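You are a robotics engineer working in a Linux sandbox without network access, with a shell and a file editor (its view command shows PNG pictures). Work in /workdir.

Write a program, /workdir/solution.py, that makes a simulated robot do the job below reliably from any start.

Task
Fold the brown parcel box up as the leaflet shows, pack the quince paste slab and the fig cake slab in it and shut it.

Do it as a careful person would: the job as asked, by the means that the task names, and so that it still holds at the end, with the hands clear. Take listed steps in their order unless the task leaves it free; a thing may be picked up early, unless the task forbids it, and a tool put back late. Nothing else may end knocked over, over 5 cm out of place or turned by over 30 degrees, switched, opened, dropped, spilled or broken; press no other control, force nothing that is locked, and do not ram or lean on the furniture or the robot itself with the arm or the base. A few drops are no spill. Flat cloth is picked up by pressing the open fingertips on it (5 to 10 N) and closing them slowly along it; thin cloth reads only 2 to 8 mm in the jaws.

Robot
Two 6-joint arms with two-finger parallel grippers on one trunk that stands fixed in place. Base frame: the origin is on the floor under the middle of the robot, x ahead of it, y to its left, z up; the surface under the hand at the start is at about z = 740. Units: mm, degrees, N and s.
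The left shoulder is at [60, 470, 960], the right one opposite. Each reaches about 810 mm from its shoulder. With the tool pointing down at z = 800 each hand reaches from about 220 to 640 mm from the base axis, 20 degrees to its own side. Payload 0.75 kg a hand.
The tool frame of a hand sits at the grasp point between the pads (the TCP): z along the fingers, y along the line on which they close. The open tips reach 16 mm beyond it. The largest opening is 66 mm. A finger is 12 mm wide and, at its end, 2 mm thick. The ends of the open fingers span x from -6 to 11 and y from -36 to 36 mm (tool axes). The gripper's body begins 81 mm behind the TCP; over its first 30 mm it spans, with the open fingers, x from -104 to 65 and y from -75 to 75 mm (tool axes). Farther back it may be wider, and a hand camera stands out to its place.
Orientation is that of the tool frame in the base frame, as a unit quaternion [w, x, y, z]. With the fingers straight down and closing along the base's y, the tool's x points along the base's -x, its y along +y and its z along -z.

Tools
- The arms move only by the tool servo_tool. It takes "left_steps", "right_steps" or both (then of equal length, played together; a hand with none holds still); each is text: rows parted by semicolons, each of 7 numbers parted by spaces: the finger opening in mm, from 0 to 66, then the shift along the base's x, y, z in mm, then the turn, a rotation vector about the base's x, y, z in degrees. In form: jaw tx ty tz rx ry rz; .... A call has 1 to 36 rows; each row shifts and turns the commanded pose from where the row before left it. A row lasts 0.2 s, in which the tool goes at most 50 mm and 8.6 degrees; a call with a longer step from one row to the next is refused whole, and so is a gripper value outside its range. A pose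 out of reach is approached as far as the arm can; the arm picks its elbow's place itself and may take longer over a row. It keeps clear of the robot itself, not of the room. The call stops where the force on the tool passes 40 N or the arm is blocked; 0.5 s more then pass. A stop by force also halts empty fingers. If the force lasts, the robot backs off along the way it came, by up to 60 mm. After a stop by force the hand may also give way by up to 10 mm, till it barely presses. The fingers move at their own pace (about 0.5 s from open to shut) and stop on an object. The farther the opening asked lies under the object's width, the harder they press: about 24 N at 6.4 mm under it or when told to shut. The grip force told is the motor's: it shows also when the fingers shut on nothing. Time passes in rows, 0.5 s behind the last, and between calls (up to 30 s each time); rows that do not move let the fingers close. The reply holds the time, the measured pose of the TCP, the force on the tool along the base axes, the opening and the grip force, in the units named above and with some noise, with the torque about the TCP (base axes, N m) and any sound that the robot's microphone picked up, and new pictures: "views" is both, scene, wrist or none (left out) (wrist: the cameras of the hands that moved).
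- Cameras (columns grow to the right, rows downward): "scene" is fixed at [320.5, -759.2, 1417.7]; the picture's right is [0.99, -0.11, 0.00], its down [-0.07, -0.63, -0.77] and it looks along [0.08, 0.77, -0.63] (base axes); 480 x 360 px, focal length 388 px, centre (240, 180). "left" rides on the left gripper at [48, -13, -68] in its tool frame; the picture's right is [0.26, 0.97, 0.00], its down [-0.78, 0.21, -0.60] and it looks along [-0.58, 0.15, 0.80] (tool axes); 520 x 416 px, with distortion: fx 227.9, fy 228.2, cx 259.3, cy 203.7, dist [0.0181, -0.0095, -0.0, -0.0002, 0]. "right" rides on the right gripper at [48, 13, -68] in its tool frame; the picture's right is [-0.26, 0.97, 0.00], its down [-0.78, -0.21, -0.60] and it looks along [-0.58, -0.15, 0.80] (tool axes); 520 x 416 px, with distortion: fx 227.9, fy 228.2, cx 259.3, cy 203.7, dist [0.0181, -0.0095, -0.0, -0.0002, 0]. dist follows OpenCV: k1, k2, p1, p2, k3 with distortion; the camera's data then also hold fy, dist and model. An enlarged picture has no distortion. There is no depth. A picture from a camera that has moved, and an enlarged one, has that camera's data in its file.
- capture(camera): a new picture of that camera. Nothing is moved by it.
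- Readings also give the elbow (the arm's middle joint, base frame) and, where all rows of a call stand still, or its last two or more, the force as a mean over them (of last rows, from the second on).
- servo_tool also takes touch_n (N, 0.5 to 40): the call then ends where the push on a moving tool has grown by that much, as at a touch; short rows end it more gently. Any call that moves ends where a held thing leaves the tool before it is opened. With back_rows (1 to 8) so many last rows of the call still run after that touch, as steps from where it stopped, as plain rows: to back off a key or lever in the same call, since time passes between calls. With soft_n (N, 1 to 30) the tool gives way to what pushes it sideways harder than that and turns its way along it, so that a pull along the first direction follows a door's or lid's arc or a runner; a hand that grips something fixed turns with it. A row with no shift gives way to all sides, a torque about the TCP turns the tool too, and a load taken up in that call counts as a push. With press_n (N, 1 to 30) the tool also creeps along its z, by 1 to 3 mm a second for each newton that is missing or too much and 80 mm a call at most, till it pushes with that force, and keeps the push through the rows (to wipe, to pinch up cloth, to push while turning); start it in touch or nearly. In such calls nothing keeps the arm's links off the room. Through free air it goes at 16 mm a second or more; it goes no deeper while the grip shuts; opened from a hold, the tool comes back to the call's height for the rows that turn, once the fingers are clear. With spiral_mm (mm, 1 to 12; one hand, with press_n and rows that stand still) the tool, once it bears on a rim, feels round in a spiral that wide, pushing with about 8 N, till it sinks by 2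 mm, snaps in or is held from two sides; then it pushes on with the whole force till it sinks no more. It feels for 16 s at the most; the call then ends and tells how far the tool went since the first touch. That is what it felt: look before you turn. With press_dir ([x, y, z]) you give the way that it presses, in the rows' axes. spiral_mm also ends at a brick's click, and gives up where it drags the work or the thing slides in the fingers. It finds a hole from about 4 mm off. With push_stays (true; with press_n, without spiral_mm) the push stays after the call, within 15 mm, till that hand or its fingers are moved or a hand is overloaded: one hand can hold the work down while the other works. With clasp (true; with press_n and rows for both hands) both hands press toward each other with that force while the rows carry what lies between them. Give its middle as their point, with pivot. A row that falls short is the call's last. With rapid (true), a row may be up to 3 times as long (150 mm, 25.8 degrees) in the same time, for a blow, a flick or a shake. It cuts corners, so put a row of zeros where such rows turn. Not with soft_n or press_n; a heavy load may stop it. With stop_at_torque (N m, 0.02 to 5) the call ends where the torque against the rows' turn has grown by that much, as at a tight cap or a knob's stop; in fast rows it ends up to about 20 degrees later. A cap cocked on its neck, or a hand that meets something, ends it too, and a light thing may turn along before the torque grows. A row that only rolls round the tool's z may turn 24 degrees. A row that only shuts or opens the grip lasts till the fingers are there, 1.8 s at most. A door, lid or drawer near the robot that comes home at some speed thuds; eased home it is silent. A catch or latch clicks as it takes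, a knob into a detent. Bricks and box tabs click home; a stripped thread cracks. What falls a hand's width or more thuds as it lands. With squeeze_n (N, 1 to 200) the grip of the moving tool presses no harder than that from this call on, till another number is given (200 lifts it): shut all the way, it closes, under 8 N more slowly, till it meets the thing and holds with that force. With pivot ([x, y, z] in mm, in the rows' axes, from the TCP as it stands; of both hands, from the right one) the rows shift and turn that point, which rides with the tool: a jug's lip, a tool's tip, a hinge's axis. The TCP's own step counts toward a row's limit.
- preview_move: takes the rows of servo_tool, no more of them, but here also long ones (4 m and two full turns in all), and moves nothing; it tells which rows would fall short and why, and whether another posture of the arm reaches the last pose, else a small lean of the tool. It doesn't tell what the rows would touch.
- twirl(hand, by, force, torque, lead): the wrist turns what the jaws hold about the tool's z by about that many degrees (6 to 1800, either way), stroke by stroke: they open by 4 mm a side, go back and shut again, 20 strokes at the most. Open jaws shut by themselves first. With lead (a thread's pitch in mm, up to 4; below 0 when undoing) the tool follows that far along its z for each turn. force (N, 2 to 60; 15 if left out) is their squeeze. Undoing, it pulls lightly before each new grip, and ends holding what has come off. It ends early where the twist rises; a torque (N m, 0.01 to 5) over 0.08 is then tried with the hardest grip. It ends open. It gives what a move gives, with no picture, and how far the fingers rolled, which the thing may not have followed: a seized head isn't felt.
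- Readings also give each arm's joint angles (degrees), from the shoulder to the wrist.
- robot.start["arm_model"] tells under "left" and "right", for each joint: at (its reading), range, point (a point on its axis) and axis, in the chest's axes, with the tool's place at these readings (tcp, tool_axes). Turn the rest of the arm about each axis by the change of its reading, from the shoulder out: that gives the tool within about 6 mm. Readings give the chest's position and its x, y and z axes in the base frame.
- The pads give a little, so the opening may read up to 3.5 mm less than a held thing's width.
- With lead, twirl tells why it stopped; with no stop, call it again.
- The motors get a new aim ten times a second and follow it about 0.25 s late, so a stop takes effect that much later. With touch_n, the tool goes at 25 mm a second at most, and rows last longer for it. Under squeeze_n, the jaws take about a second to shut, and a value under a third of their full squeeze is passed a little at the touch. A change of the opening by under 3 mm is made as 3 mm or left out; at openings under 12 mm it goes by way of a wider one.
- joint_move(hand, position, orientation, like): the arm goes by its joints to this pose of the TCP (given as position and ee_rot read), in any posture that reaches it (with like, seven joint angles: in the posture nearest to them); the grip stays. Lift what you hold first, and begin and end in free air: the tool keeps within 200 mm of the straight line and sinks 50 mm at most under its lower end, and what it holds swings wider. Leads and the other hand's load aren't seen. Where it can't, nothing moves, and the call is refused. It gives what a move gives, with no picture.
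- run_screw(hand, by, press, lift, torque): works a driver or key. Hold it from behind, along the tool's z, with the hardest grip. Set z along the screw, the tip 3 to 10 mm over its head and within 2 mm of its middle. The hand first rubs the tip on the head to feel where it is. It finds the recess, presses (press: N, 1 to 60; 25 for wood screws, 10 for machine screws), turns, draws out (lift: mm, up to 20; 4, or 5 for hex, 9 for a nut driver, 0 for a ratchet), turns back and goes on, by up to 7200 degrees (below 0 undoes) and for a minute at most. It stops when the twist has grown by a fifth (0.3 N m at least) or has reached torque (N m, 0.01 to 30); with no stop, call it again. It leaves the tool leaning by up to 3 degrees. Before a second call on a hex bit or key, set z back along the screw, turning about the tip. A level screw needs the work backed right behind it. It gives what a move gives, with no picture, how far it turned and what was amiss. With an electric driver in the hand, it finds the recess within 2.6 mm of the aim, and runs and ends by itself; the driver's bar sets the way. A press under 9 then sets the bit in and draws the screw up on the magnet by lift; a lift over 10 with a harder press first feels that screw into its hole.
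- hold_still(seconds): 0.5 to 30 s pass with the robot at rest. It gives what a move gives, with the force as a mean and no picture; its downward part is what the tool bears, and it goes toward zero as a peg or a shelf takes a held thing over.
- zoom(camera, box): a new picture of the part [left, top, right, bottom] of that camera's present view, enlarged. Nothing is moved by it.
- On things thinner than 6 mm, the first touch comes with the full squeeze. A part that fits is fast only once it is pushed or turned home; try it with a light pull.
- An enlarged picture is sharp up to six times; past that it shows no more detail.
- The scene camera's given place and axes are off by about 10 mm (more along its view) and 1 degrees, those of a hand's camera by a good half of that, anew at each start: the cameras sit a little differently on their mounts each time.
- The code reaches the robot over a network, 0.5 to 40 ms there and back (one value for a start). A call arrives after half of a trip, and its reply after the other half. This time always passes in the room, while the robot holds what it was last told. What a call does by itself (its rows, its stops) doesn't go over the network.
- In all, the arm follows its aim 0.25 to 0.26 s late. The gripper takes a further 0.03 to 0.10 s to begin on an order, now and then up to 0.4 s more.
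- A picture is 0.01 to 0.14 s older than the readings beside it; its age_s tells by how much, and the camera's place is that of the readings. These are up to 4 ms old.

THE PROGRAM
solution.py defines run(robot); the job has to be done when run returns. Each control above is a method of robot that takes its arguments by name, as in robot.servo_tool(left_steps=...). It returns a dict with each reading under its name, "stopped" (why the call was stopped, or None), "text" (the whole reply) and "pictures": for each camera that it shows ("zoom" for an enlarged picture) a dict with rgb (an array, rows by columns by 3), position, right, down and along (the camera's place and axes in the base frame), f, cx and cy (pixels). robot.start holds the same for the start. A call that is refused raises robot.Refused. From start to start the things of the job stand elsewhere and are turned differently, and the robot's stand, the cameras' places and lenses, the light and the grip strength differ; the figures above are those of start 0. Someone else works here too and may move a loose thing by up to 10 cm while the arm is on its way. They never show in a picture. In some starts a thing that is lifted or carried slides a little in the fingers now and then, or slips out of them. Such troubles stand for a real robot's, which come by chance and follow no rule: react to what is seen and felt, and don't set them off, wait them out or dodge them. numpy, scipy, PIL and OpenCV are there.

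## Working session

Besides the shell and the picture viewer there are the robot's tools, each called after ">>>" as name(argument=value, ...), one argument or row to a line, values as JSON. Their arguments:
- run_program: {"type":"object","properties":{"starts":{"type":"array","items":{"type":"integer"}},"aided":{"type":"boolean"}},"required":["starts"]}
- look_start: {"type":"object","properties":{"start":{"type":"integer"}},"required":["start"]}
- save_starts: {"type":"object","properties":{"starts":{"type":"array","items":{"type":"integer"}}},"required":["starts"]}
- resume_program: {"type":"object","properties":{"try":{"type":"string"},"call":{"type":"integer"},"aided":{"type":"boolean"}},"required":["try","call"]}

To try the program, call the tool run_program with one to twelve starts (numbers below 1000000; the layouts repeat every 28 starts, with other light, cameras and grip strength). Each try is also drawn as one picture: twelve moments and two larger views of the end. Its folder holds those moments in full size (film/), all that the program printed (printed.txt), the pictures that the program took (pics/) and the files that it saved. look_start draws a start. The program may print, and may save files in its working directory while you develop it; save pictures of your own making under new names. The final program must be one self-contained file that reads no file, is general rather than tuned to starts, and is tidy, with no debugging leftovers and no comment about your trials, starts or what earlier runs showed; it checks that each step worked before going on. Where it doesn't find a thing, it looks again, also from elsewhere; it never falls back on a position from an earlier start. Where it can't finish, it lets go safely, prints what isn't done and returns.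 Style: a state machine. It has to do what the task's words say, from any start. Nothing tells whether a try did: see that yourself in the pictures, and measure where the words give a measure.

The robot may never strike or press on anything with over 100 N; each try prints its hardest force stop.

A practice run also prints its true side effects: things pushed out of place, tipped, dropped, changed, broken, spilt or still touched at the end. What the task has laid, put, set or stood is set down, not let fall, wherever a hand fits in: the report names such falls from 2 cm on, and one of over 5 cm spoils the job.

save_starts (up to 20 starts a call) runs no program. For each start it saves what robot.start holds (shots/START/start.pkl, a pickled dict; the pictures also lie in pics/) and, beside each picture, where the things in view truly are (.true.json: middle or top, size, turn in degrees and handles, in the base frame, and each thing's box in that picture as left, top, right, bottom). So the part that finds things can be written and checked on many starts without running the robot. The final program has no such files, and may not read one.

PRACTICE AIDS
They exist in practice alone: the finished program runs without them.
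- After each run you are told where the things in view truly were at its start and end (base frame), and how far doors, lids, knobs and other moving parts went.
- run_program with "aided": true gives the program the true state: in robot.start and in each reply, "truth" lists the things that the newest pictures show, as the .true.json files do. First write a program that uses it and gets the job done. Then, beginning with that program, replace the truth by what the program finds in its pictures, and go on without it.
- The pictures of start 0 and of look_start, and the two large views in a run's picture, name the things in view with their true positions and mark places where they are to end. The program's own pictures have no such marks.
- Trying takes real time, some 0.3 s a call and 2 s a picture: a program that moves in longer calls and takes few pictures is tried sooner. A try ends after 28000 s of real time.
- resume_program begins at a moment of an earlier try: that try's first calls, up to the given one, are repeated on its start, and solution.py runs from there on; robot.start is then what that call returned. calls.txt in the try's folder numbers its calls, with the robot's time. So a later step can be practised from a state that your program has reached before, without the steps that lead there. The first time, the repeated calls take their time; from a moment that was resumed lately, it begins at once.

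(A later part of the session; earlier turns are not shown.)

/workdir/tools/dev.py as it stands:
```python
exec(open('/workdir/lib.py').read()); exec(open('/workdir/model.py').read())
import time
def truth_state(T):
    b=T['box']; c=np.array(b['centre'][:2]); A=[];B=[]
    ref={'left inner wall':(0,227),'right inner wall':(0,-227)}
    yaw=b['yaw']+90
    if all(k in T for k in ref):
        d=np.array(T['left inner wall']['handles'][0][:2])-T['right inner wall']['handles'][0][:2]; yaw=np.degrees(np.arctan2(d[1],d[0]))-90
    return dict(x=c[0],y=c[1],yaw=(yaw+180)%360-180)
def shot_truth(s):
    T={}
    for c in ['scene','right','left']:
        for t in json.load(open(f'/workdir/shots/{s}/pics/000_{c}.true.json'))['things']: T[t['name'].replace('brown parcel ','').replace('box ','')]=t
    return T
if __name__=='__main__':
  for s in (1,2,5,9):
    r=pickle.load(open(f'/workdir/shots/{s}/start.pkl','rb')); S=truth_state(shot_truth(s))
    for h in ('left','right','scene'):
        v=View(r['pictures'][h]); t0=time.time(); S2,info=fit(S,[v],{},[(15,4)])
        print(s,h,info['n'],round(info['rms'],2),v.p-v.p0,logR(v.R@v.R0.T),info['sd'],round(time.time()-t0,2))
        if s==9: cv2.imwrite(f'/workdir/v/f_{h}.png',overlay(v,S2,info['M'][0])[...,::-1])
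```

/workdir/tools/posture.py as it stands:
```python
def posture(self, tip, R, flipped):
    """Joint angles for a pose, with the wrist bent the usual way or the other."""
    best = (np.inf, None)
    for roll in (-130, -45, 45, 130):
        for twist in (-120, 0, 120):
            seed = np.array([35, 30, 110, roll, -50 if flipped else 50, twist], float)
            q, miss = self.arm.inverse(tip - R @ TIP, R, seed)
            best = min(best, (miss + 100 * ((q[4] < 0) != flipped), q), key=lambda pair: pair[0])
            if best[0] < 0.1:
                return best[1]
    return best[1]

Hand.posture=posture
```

```bash
cd /workdir && cat src/dev.py tools/build.py tools/dry.py tools/env.py tools/sheet.py; cat chain.py
```

```text
import pickle, base64, sys
np.set_printoptions(precision=1,suppress=True,linewidth=220)
TRUTH={}; FRESH={}; SAID={}
RENAME={'front wall':'front','back wall':'back','tuck flap':'flap'}
def tname(n):
    n=n.replace('brown parcel box ','').replace('brown parcel ','').replace('lid wing','wing').replace('wall top','top').replace('outer wall','outer').replace('inner wall','inner')
    return RENAME.get(n,n)
def note_truth(reply):
    d={tname(t['name']):t for t in reply.get('truth',[])}; FRESH.update(d); TRUTH.update(d)
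def short(n): return ''.join(w[0] for w in n.split()) if ' ' in n else n
def truth_line():
    if 'box' not in TRUTH: return ''
    b=TRUTH['box']; s=f"T[{b['centre'][0]:.0f},{b['centre'][1]:.0f},{b['centre'][2]:.0f} y{b['yaw']+90:.0f} t{b['tilt']:.0f}] "+' '.join(f"{short(n)}={t['now']:.0f}" for n,t in sorted(FRESH.items()) if 'now' in t and abs(t['now']-SAID.get(n,0))>2)
    SAID.update({n:t['now'] for n,t in FRESH.items() if 'now' in t and abs(t['now']-SAID.get(n,0))>2})
    FRESH.clear(); return s
def true_box():
    b=TRUTH['box']; return {'x':b['centre'][0],'y':b['centre'][1],'yaw':b['yaw']+90,**{n:t['now'] for n,t in TRUTH.items() if 'now' in t}}
WARNED={}; LOG=[]
def watch(hand,q,miss,tip):
    if miss>1: kind='REACH'
    elif np.abs(q-hand.q).max()>25 or abs(q[4])<11: kind='SINGULAR'
    else: return
    if not WARNED.get((kind,hand.name)): print(kind,hand.name,tip,round(miss,1),q.round(0))
    WARNED[kind,hand.name]=True
def remark(rig):
    WARNED.clear(); note_truth(rig.reply)
    LOG.append({n:(h.joints,h.q+h.lag,h.force,np.array(rig.reply[n+'_torque']),h.lag) for n,h in rig.hands.items()})
    known=('t','text','pictures','stopped','truth','arm_model','chest position','chest axes','stops so far')
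    own=('position','ee_rot','ft_force','torque','opening','gripper_force','joint angles','elbow','still pressing with','mean force')
    extra=[f'{k}={v}' for k,v in rig.reply.items() if k not in known and k.split('_',1)[-1] not in own and not k.startswith('stop') and 'joints allow' not in k]
    low=rig.reply['text'].lower()
    if any(w in low for w in('click','sound','heard','thud','microph')): extra.append('SOUND '+' '.join(l for l in low.split('\n') if any(w in l for w in('click','sound','heard','thud','microph'))))
    if extra or rig.reply['stopped']: print('NOTE',(rig.reply['stopped'] or '')[:90],[e[:150] for e in extra])
def overlay(v,S,k=2):
    im=cv2.resize(v.rgb,None,fx=k,fy=k,interpolation=cv2.INTER_CUBIC); T=placed(S)
    for n in NAMES:
        xy,z=v.project(outline(T,n,3))
        if z.min()>10: cv2.polylines(im,[np.round(((xy+.5)*k-.5)*8).astype(np.int32)],True,(0,255,0),1,cv2.LINE_AA,3)
    if hasattr(v,'matches'):
        for p in v.matches[2]: cv2.circle(im,tuple(np.round((p+.5)*k-.5).astype(int)),1,(255,0,255),-1)
    return im
class Counted:
    """Counts the robot calls, so that a saved state can be paired with a call number."""
    def __init__(s,robot,n=0): s._r=robot; s.n=n
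    def __getattr__(s,k):
        a=getattr(s._r,k)
        if k in('start','Refused'): return a
        def f(*x,**kw):
            s.n+=1; return a(*x,**kw)
        return f
def save_state(job,tag):
    rig=job.rig; r,rep=rig.robot,rig.reply; rig.robot=None; rig.reply=None
    d={k:v for k,v in job.__dict__.items() if k not in('rig','hands','robot')}
    hands={n:{k:v for k,v in h.__dict__.items() if k!='arm'} for n,h in rig.hands.items()}
    arms={n:h.arm.__dict__ for n,h in rig.hands.items()}
    pickle.dump((d,hands,arms,{k:v for k,v in rig.__dict__.items() if k not in('hands','robot','reply')},dict(TRUTH),r.n),open(f'state_{r.n}_{tag}.pkl','wb'))
    rig.robot,rig.reply=r,rep
def load_state(cls,robot,blob):
    d,hands,arms,rigd,T,n=pickle.loads(base64.b64decode(blob)); TRUTH.update(T)
    job=cls.__new__(cls); job.__dict__.update(d); rig=Rig.__new__(Rig); rig.__dict__.update(rigd); rig.robot=Counted(robot,n); rig.reply=robot.start; rig.hands={}
    for name in HANDS:
        h=Hand.__new__(Hand); h.push,h.lead=np.zeros(3),np.zeros(6); h.__dict__.update(hands[name]); h.arm=Arm.__new__(Arm); h.arm.__dict__.update(arms[name]); rig.hands[name]=h
    job.rig=rig; job.hands=rig.hands
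    for h in rig.hands.values(): h.read(robot.start)
    return job

def snap(job,tag='',w=230,at=None):
    rig=job.rig
    if not hasattr(rig,'cam'):
        v=rig.view('scene'); rig.cam=(v.R,v.p,v.f,v.centre)
    R,p,f,c=rig.cam; l=((np.array([job.box['x']+20,job.box['y'],790.]) if at is None else at)-p)@R; u,v=c+f*l[:2]/l[2]; k=w*f/l[2]
    r=rig.robot.zoom(camera='scene',box=[int(max(0,u-k)),int(max(0,v-.75*k)),int(min(480,u+k)),int(min(360,v+.75*k))]); note_truth(r)
    print(f"#{rig.robot.n} {tag}",truth_line(),' '.join(f"{n[0]}:e{h.tip-h.aim}F{h.force.round(0)}" for n,h in job.hands.items() if np.abs(h.tip-h.aim).max()>0.01))
def peek(job,name,tag=''):
    job.rig.view(name); h=job.hands[name]; print(f'#{job.rig.robot.n}',tag,job.axes.T@(h.tip-h.aim),h.force.round(0),job.hands[OTHER[name]].force.round(0),h.opening,truth_line())
def closeup(job,name,at,w=30,tag=''):
    rig=job.rig; v=rig.view(name); (u,w_),z=v.project(np.array(at)); k=w*v.f/z
    r=rig.robot.zoom(camera=name,box=[int(max(0,u-k)),int(max(0,w_-.8*k)),int(min(520,u+k)),int(min(416,w_+.8*k))]); note_truth(r)
    print(f'#{rig.robot.n} zoom',tag,truth_line())
def report(job,views,spread,count):
    T=true_box() if 'box' in TRUTH else {}; b=job.box
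    def one(k):
        t=f'/{T[k]:.1f}' if k in T and (k in FRESH or k in('x','y','yaw')) else ''
        return f"{short(k)}={b[k]:.1f}{t}"+(f'~{spread[k]:.0f}' if spread[k]>1.5 else '')
    extra=' '.join(f"{short(n)}:{t['now']:.0f}" for n,t in sorted(FRESH.items()) if 'now' in t and abs(t['now'])>3 and n not in spread)
    print(f'  look#{job.rig.robot.n}',count,' '.join(one(k) for k in spread if k in('x','y','yaw') or abs(b[k]-SAID.get(k,0))>2.5 or (k in FRESH and abs(b[k]-T[k])>6)),extra); SAID.update({k:b[k] for k in spread}); FRESH.clear()
    ims=[cv2.resize(overlay(v,b),(800,640 if v.camera in HANDS else 600),interpolation=cv2.INTER_AREA) for v in views]
    cv2.imwrite(f'o{job.rig.robot.n:03d}.jpg',np.hstack([np.pad(i,((0,640-len(i)),(0,0),(0,0))) for i in ims])[...,::-1])
def new_job(robot):
    note_truth(robot.start); return Job(Counted(robot))
def truth(job):
    job.rig.view('left'); job.rig.view('right'); job.rig.view('scene'); job.box=true_box(); job.box['x']+=2; print('  truth',truth_line())
"""build.py exp.py [state.pkl]  -> solution.py (dev);  build.py final -> tidy solution.py"""
import sys,glob,base64
parts=sorted(glob.glob('/workdir/src/[a-y]_*.py'))
src=''.join(open(p).read() for p in parts)
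if sys.argv[1]=='final':
    src+=open('/workdir/src/z_run.py').read()
    src=''.join(l for l in src.splitlines(True) if not l.rstrip().endswith('# DEV'))
else:
    src+=open('/workdir/src/dev.py').read()
    src+='\nSTATE=%r\n'%(base64.b64encode(open(sys.argv[2],'rb').read()).decode() if len(sys.argv)>2 else None)
    src+=open(sys.argv[1]).read()
open('/workdir/solution.py','w').write(src); compile(src,'solution.py','exec')
"""Kinematic dry run of solution.py (dev build): prints REACH / SINGULAR warnings.  GUESS gives the angles that looks return."""
import pickle,base64,builtins,sys
G={}; exec(open('/workdir/solution.py').read(),G)
import numpy as np
from scipy.spatial.transform import Rotation
GUESS={'back ear':88,'top':0,'back':[30,44],'front':[41,74],'front ear':[70,89],'outer':42,'wing':[65,88],'flap':[50,88],'lid':40}; GUESS.update(G.get('GUESS',{}))
class Dry:
    Refused=RuntimeError
    def __init__(s):
        s.start=pickle.load(open('/workdir/shots/0/start.pkl','rb'))
        s.arm={n:G['Arm'](s.start['arm_model'][n],np.array(s.start['chest position'],float)) for n in G['HANDS']}
        s.r=dict(s.start); s.cmd={}; s.q={}; s.rows=0
        if G['STATE']: H=pickle.loads(base64.b64decode(G['STATE']))[1]
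        else: H={n:G['Hand'](n,s.start).__dict__ for n in s.arm}
        for n in s.arm: s.cmd[n]=H[n]['command']; s.q[n]=H[n]['joints']; s.set(n,H[n]['jaw'])
        s.start=dict(s.r)
    def set(s,n,jaw):
        s.q[n]=s.arm[n].inverse(*s.cmd[n],s.q[n])[0]; p,R=s.arm[n].forward(s.q[n]); x,y,z,w=Rotation.from_matrix(R).as_quat()
        s.r.update({n+'_position':p,n+'_ee_rot':[w,x,y,z],n+'_joint angles':np.insert(s.q[n],2,0),n+'_opening':max(jaw,2.),'stopped':None,n+'_torque':[0,0,0]})
    def servo_tool(s,**k):
        for n in s.arm:
            for row in filter(None,k.get(n+'_steps','').split(';')):
                v=np.array(row.split(),float); s.cmd[n]=(s.cmd[n][0]+v[1:4],G['rotv'](v[4:])@s.cmd[n][1]); s.set(n,v[0]); s.rows+=1
        return dict(s.r)
    def hold_still(s,**k): return dict(s.r)
def sync(self):
    if not hasattr(self,'q'): self.q=self.joints; self.command=self.arm.forward(self.q)
    self.aim,self.R=self.arm.forward(self.q+self.offset); self.aim=self.aim+self.R@G['TIP']; self.push=np.zeros(3); self.lead=np.zeros(6)
G['Hand'].sync=sync
_read=G['Hand'].read
def read(self,reply):
    _read(self,reply)
    if hasattr(self,'aim'): self.tip,self.axes=self.aim,self.R
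G['Hand'].read=read
G['remark']=lambda rig:G['WARNED'].clear()
for f in('snap','peek','save_state','closeup','truth'): G[f]=lambda job,*a,f=f,**k:builtins.print(' .',f,*a)
G['find_slabs']=lambda *a,**k:dict(zip(G['SLABS'],(np.array([463,295,74.]),np.array([377,-335,66.]))))
G['Rig'].view=lambda self,*a,**k:None
def look(self,*moved,**k):
    for key in moved:
        g=GUESS.get(key,GUESS.get(key.split(' ',1)[-1],0))
        self.box[key]=g if np.isscalar(g) else ([a for a in g if a>self.box.get(key,0)+5] or g[-1:])[0]
G['Bench'].look=look
def survey(self): self.box=dict(zip(('x','y','yaw'),map(float,sys.argv[1:4]))) if len(sys.argv)>3 else {'x':331,'y':38,'yaw':1}; self.stand_back()
G['Job'].survey=survey
G['print']=lambda *a,**k:builtins.print(*a) if a and isinstance(a[0],str) and a[0] in('REACH','SINGULAR','==') else None
if __name__=='__main__':
    d=Dry(); G['run'](d); print(d.rows,'rows')
import glob,json
exec(''.join(open(p).read() for p in sorted(glob.glob('/workdir/src/[a-y]_*.py')))+open('/workdir/src/dev.py').read())
def shot(s):
    TRUTH.clear()
    for c in ['scene','right','left']: note_truth({'truth':json.load(open(f'/workdir/shots/{s}/pics/000_{c}.true.json'))['things']})
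    return pickle.load(open(f'/workdir/shots/{s}/start.pkl','rb'))
class Fake:
    def __init__(s,r): s.start=r
import sys,glob
from PIL import Image,ImageDraw
def sheet(fs,out,n=3,w=520,h=416,rot=False):
    W=Image.new('RGB',(w*n,h*((len(fs)+n-1)//n)))
    for i,f in enumerate(fs):
        im=Image.open(f).convert('RGB')
        if rot: im=im.rotate(180)
        s=min(w/im.width,h/im.height)
        if abs(s-1)>0.1: im=im.resize((int(im.width*s),int(im.height*s)),Image.LANCZOS)
        ImageDraw.Draw(im).text((3,3),f.split('/')[-1][:-4],fill=(255,255,0))
        W.paste(im,(w*(i%n),h*(i//n)))
    W.save(out)
if __name__=='__main__':
    import argparse
    p=argparse.ArgumentParser();p.add_argument('fs',nargs='+');p.add_argument('-o',default='v/a.png');p.add_argument('-n',type=int,default=3);p.add_argument('-w',type=int,default=520);p.add_argument('-r',action='store_true')
    a=p.parse_args(); sheet(a.fs,a.o,a.n,a.w,int(a.w*0.8),a.r)
def run(robot):
    job=load_state(Job,robot,STATE) if STATE else new_job(robot)
    if not STATE: job.survey(); save_state(job,'cal')
    def step(tag,work,done,tries=2):
        if tag in job.__dict__.setdefault('past',[]): return True
        for i in range(tries):
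            if done(): break
            print('==',tag); work()
        if done(): job.past.append(tag)
        save_state(job,tag); return done()
    A=job.angle
    (step('near',lambda:job.drag(NEAR),lambda:job.lies_at(NEAR))
     and all(step(h[0]+'be',lambda:job.crease_back_ear(h),lambda:A(h+' back ear')>80) for h in HANDS)
     and step('back',job.crease_back,lambda:A('back')>39,3)
     and step('far',lambda:job.drag(FAR),lambda:job.lies_at(FAR))
     and step('front',job.crease_front,lambda:A('front')>32)
     and step('stand',lambda:job.stand_front(146),lambda:A('front')>70,1)
     and step('bend',job.bend_front_ears,lambda:min(A(h+' front ear') for h in HANDS)>40,1)
     and step('ears',job.fold_front_ears,lambda:min(A(h+' front ear') for h in HANDS)>80,1)
     and all(step(h[0]+'side',lambda:job.crease_side(h),lambda:A(h+' outer')>25,1) for h in HANDS))
```

```bash
cd /workdir; cat tools/check.py; ls runs | tail -15; ls runs/086 runs/093; cat runs/086/printed.txt | head -80
```

```text
exec(open('/workdir/tools/env.py').read())
exec(open('/workdir/tools/posture.py').read())
def _box(x,y,z,st=6):
    g=[np.linspace(a,b,max(2,int(abs(b-a)/st)+1)) for a,b in (x,y,z)]
    P=np.stack(np.meshgrid(*g,indexing='ij'),-1); m=np.ones(P.shape[:3],bool); m[1:-1,1:-1,1:-1]=False
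    return P[m]
def _finger():
    out=[]
    for z in np.r_[np.arange(0,30,2),np.arange(30,89,4)]:
        x0=np.interp(z,[0,65,73,74,88],[-1.5,-27.5,-27,-20,-20]); x1=np.interp(z,[0,50,62,73,74,88],[8.5,19,27.5,27,20,20])
        y0=np.interp(z,[0,72,88],[0,6.3,7]); y1=np.interp(z,[0,49,70,88],[1.2,23,26.5,26.5])
        out.append(_box((x0,x1),(y0,y1),(-z,-z),2 if z<30 else 4))
    return np.unique(np.vstack(out),axis=0)
FINGER=_finger()
def gripper(name,jaw):
    s=SIDE[name]
    parts={'f+':FINGER+[0,jaw/2,0],'f-':FINGER*[1,-1,1]-[0,jaw/2,0],'rail':_box((-19,19),(-76,76),(-113,-88)),'cam':_box((19,69),(-s*36,s*10),(-112,-78)),
           'block':np.vstack([_box((-115,-65),(-25,25),(-152,-110)),_box((-65,-39),(-20,20),(-150,-128))]),'body':_box((-39,30),(-35,35),(-235,-103),10)}
    return {k:v-[3.5,0,0] for k,v in parts.items()}
def poly_sd(P,poly):
    a=np.array(poly,float); b=np.roll(a,-1,0); d=b-a
    t=np.clip(((P[:,None]-a)*d).sum(-1)/(d*d).sum(-1),0,1); dist=np.linalg.norm(P[:,None]-a-t[...,None]*d,axis=-1).min(1)
    cr=((a[:,1]>P[:,None,1])!=(b[:,1]>P[:,None,1]))&(P[:,None,0]<a[:,0]+(P[:,None,1]-a[:,1])*d[:,0]/np.where(d[:,1]==0,1e-9,d[:,1]))
    return np.where(cr.sum(1)%2==1,-dist,dist)
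def links(hand,q):
    arm=hand.arm; R,t=np.eye(3),np.zeros(3); pts=[]
    for axis,point,turn in zip(arm.axes,arm.points,q-arm.at):
        pts.append(R@point+t); Q=rotv(axis*turn); R,t=R@Q,R@(point-Q@point)+t
    return pts
def cloud(hand,tip,R,jaw,q=None):
    G={k:v@R.T+tip for k,v in gripper(hand.name,jaw).items()}
    if q is not None:
        p=links(hand,q); a=unit(p[4]-p[2]); e1=unit(np.cross(a,[0.1,0.2,1])); e2=np.cross(a,e1)
        G['arm']=np.array([p[2]+(p[4]-p[2])*t+35*(cosd(k)*e1+sind(k)*e2) for t in np.linspace(0,1.1,23) for k in range(0,360,30)])
    return G
def clearance(G,box,skip=(),other=None,limit=12):
    places=placed(box); out={}
    for k,P in G.items():
        out[k,'table']=P[:,2].min()-TABLE
        d=np.c_[P[:,0]-180,P[:,2]-833,773-P[:,2]]; out[k,'platform']=(np.linalg.norm(np.maximum(d,0),axis=1)+np.minimum(d.max(1),0)).min()
        for n in NAMES:
            if n in skip: continue
            R,t=places[n]; L=(P-t)@R; dz=np.abs(L[:,2]-1.5)-1.5; near=dz<limit
            if near.any():
                sd=poly_sd(L[near,:2],PANELS[n][3]); d=np.c_[sd,dz[near]]; v=np.linalg.norm(np.maximum(d,0),axis=1)+np.minimum(d.max(1),0)
                if v.min()<0.5:
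                    ins=sd<0; v=np.minimum(v.min(),0)
                    if k[0]!='f' or 1:
                        cross=(np.abs(L[near,2]-1.5)<3)&ins
                        if cross.any() and (L[near,2][ins]>3).any() and (L[near,2][ins]<0).any(): v=min(v,sd[cross].min())
                out[k,n]=float(np.min(v))
        if other is not None:
            from scipy.spatial import cKDTree
            out[k,'other']=cKDTree(np.vstack(list(other.values()))).query(P)[0].min()-limit
    return ' '.join(f"{a}/{short(b)}:{v:.0f}" for (a,b),v in sorted(out.items(),key=lambda kv:kv[1]) if v<limit)
def fake_rig():
    return Rig(Fake(shot(0)))
def goto(hand,tip,R,jaw=None):
    hand.rows(hand.path([(tip,R,jaw)],30,6)); return hand.q
from scipy.spatial import cKDTree
def box_cloud(box,skip=(),step=5):
    places=placed(box); out=[]
    for n in NAMES:
        if n in skip: continue
        poly=np.array(PANELS[n][3],float); lo,hi=poly.min(0),poly.max(0)
        g=np.stack(np.meshgrid(*[np.linspace(a,b,int((b-a)/step)+2) for a,b in zip(lo,hi)]),-1).reshape(-1,2)
        g=g[poly_sd(g,poly)<0.1]; R,t=places[n]; out.append(np.c_[g,np.full(len(g),1.5)]@R.T+t)
    P=np.vstack(out); return P[P[:,2]>TABLE+5]
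def hand_cloud(hand,tip,R,jaw):
    return np.vstack(list(cloud(hand,tip,R,jaw,hand.posture(tip,R,False)).values()))
def platform_gap(P):
    d=np.c_[P[:,0]-180,P[:,2]-833,773-P[:,2]]; return (np.linalg.norm(np.maximum(d,0),axis=1)+np.minimum(d.max(1),0)).min()
def best_holder(job,name,obstacles,us,vs,tus=(-20,-10,0,10),tilts=(0,10,20,30,40,50),spins=(-100,-90,-60,-30,0,30,60,90,120,150,180),top=6):
    """obstacles: points in the room. Prints the best pose for each v."""
    tree=cKDTree(np.vstack(obstacles)); h=job.hands[name]; G=np.vstack([p[::2] for p in gripper(name,0).values()])
    for v in vs:
        out=[]
        for u in us:
            for tu in tus:
                for t in tilts:
                    for sp in spins:
                        P=G@job.lean(name,tu,t,sp).T+job.at(u,v,3)
                        out.append((min(tree.query(P,distance_upper_bound=40)[0].min(),platform_gap(P),40),u,tu,t,sp))
        out.sort(key=lambda r:-r[0]); n=0
        for c,u,tu,t,sp in out[:150]:
            tip,R=job.at(u,v,3),job.lean(name,tu,t,sp); q=h.posture(tip,R,False); p,Q=h.arm.forward(q)
            if np.linalg.norm(p+Q@TIP-tip)<0.5 and np.linalg.norm(log_rot(Q@R.T))<0.5 and q[4]>20 and abs(q[5])<165:
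                print(f'v={v} clear {c:.0f} u={u} lean({tu},{t},{sp})',q.round(0)); n+=1
                if n>=top: break
083_start0
084_start0
085_start0
086_start0
087_start0
088_start0
089_start0
090_start0
091_start0
092_start0
093_start0
094_start0
094_start1
094_start2
094_start3ls: cannot access 'runs/086': No such file or directory
ls: cannot access 'runs/093': No such file or directory
cat: runs/086/printed.txt: No such file or directory
```

```bash
cd /workdir && for r in 081 086 087 088 093; do echo "=== $r"; ls runs/$r | tr '\n' ' '; echo; if [ -f runs/$r/solution.py ]; then awk '/^STATE=/{f=1;next} f' runs/$r/solution.py; fi; done 2>&1 | cut -c1-260
```

```text
=== 081
ls: cannot access 'runs/081': No such file or directory

=== 086
ls: cannot access 'runs/086': No such file or directory

=== 087
ls: cannot access 'runs/087': No such file or directory

=== 088
ls: cannot access 'runs/088': No such file or directory

=== 093
ls: cannot access 'runs/093': No such file or directory
```

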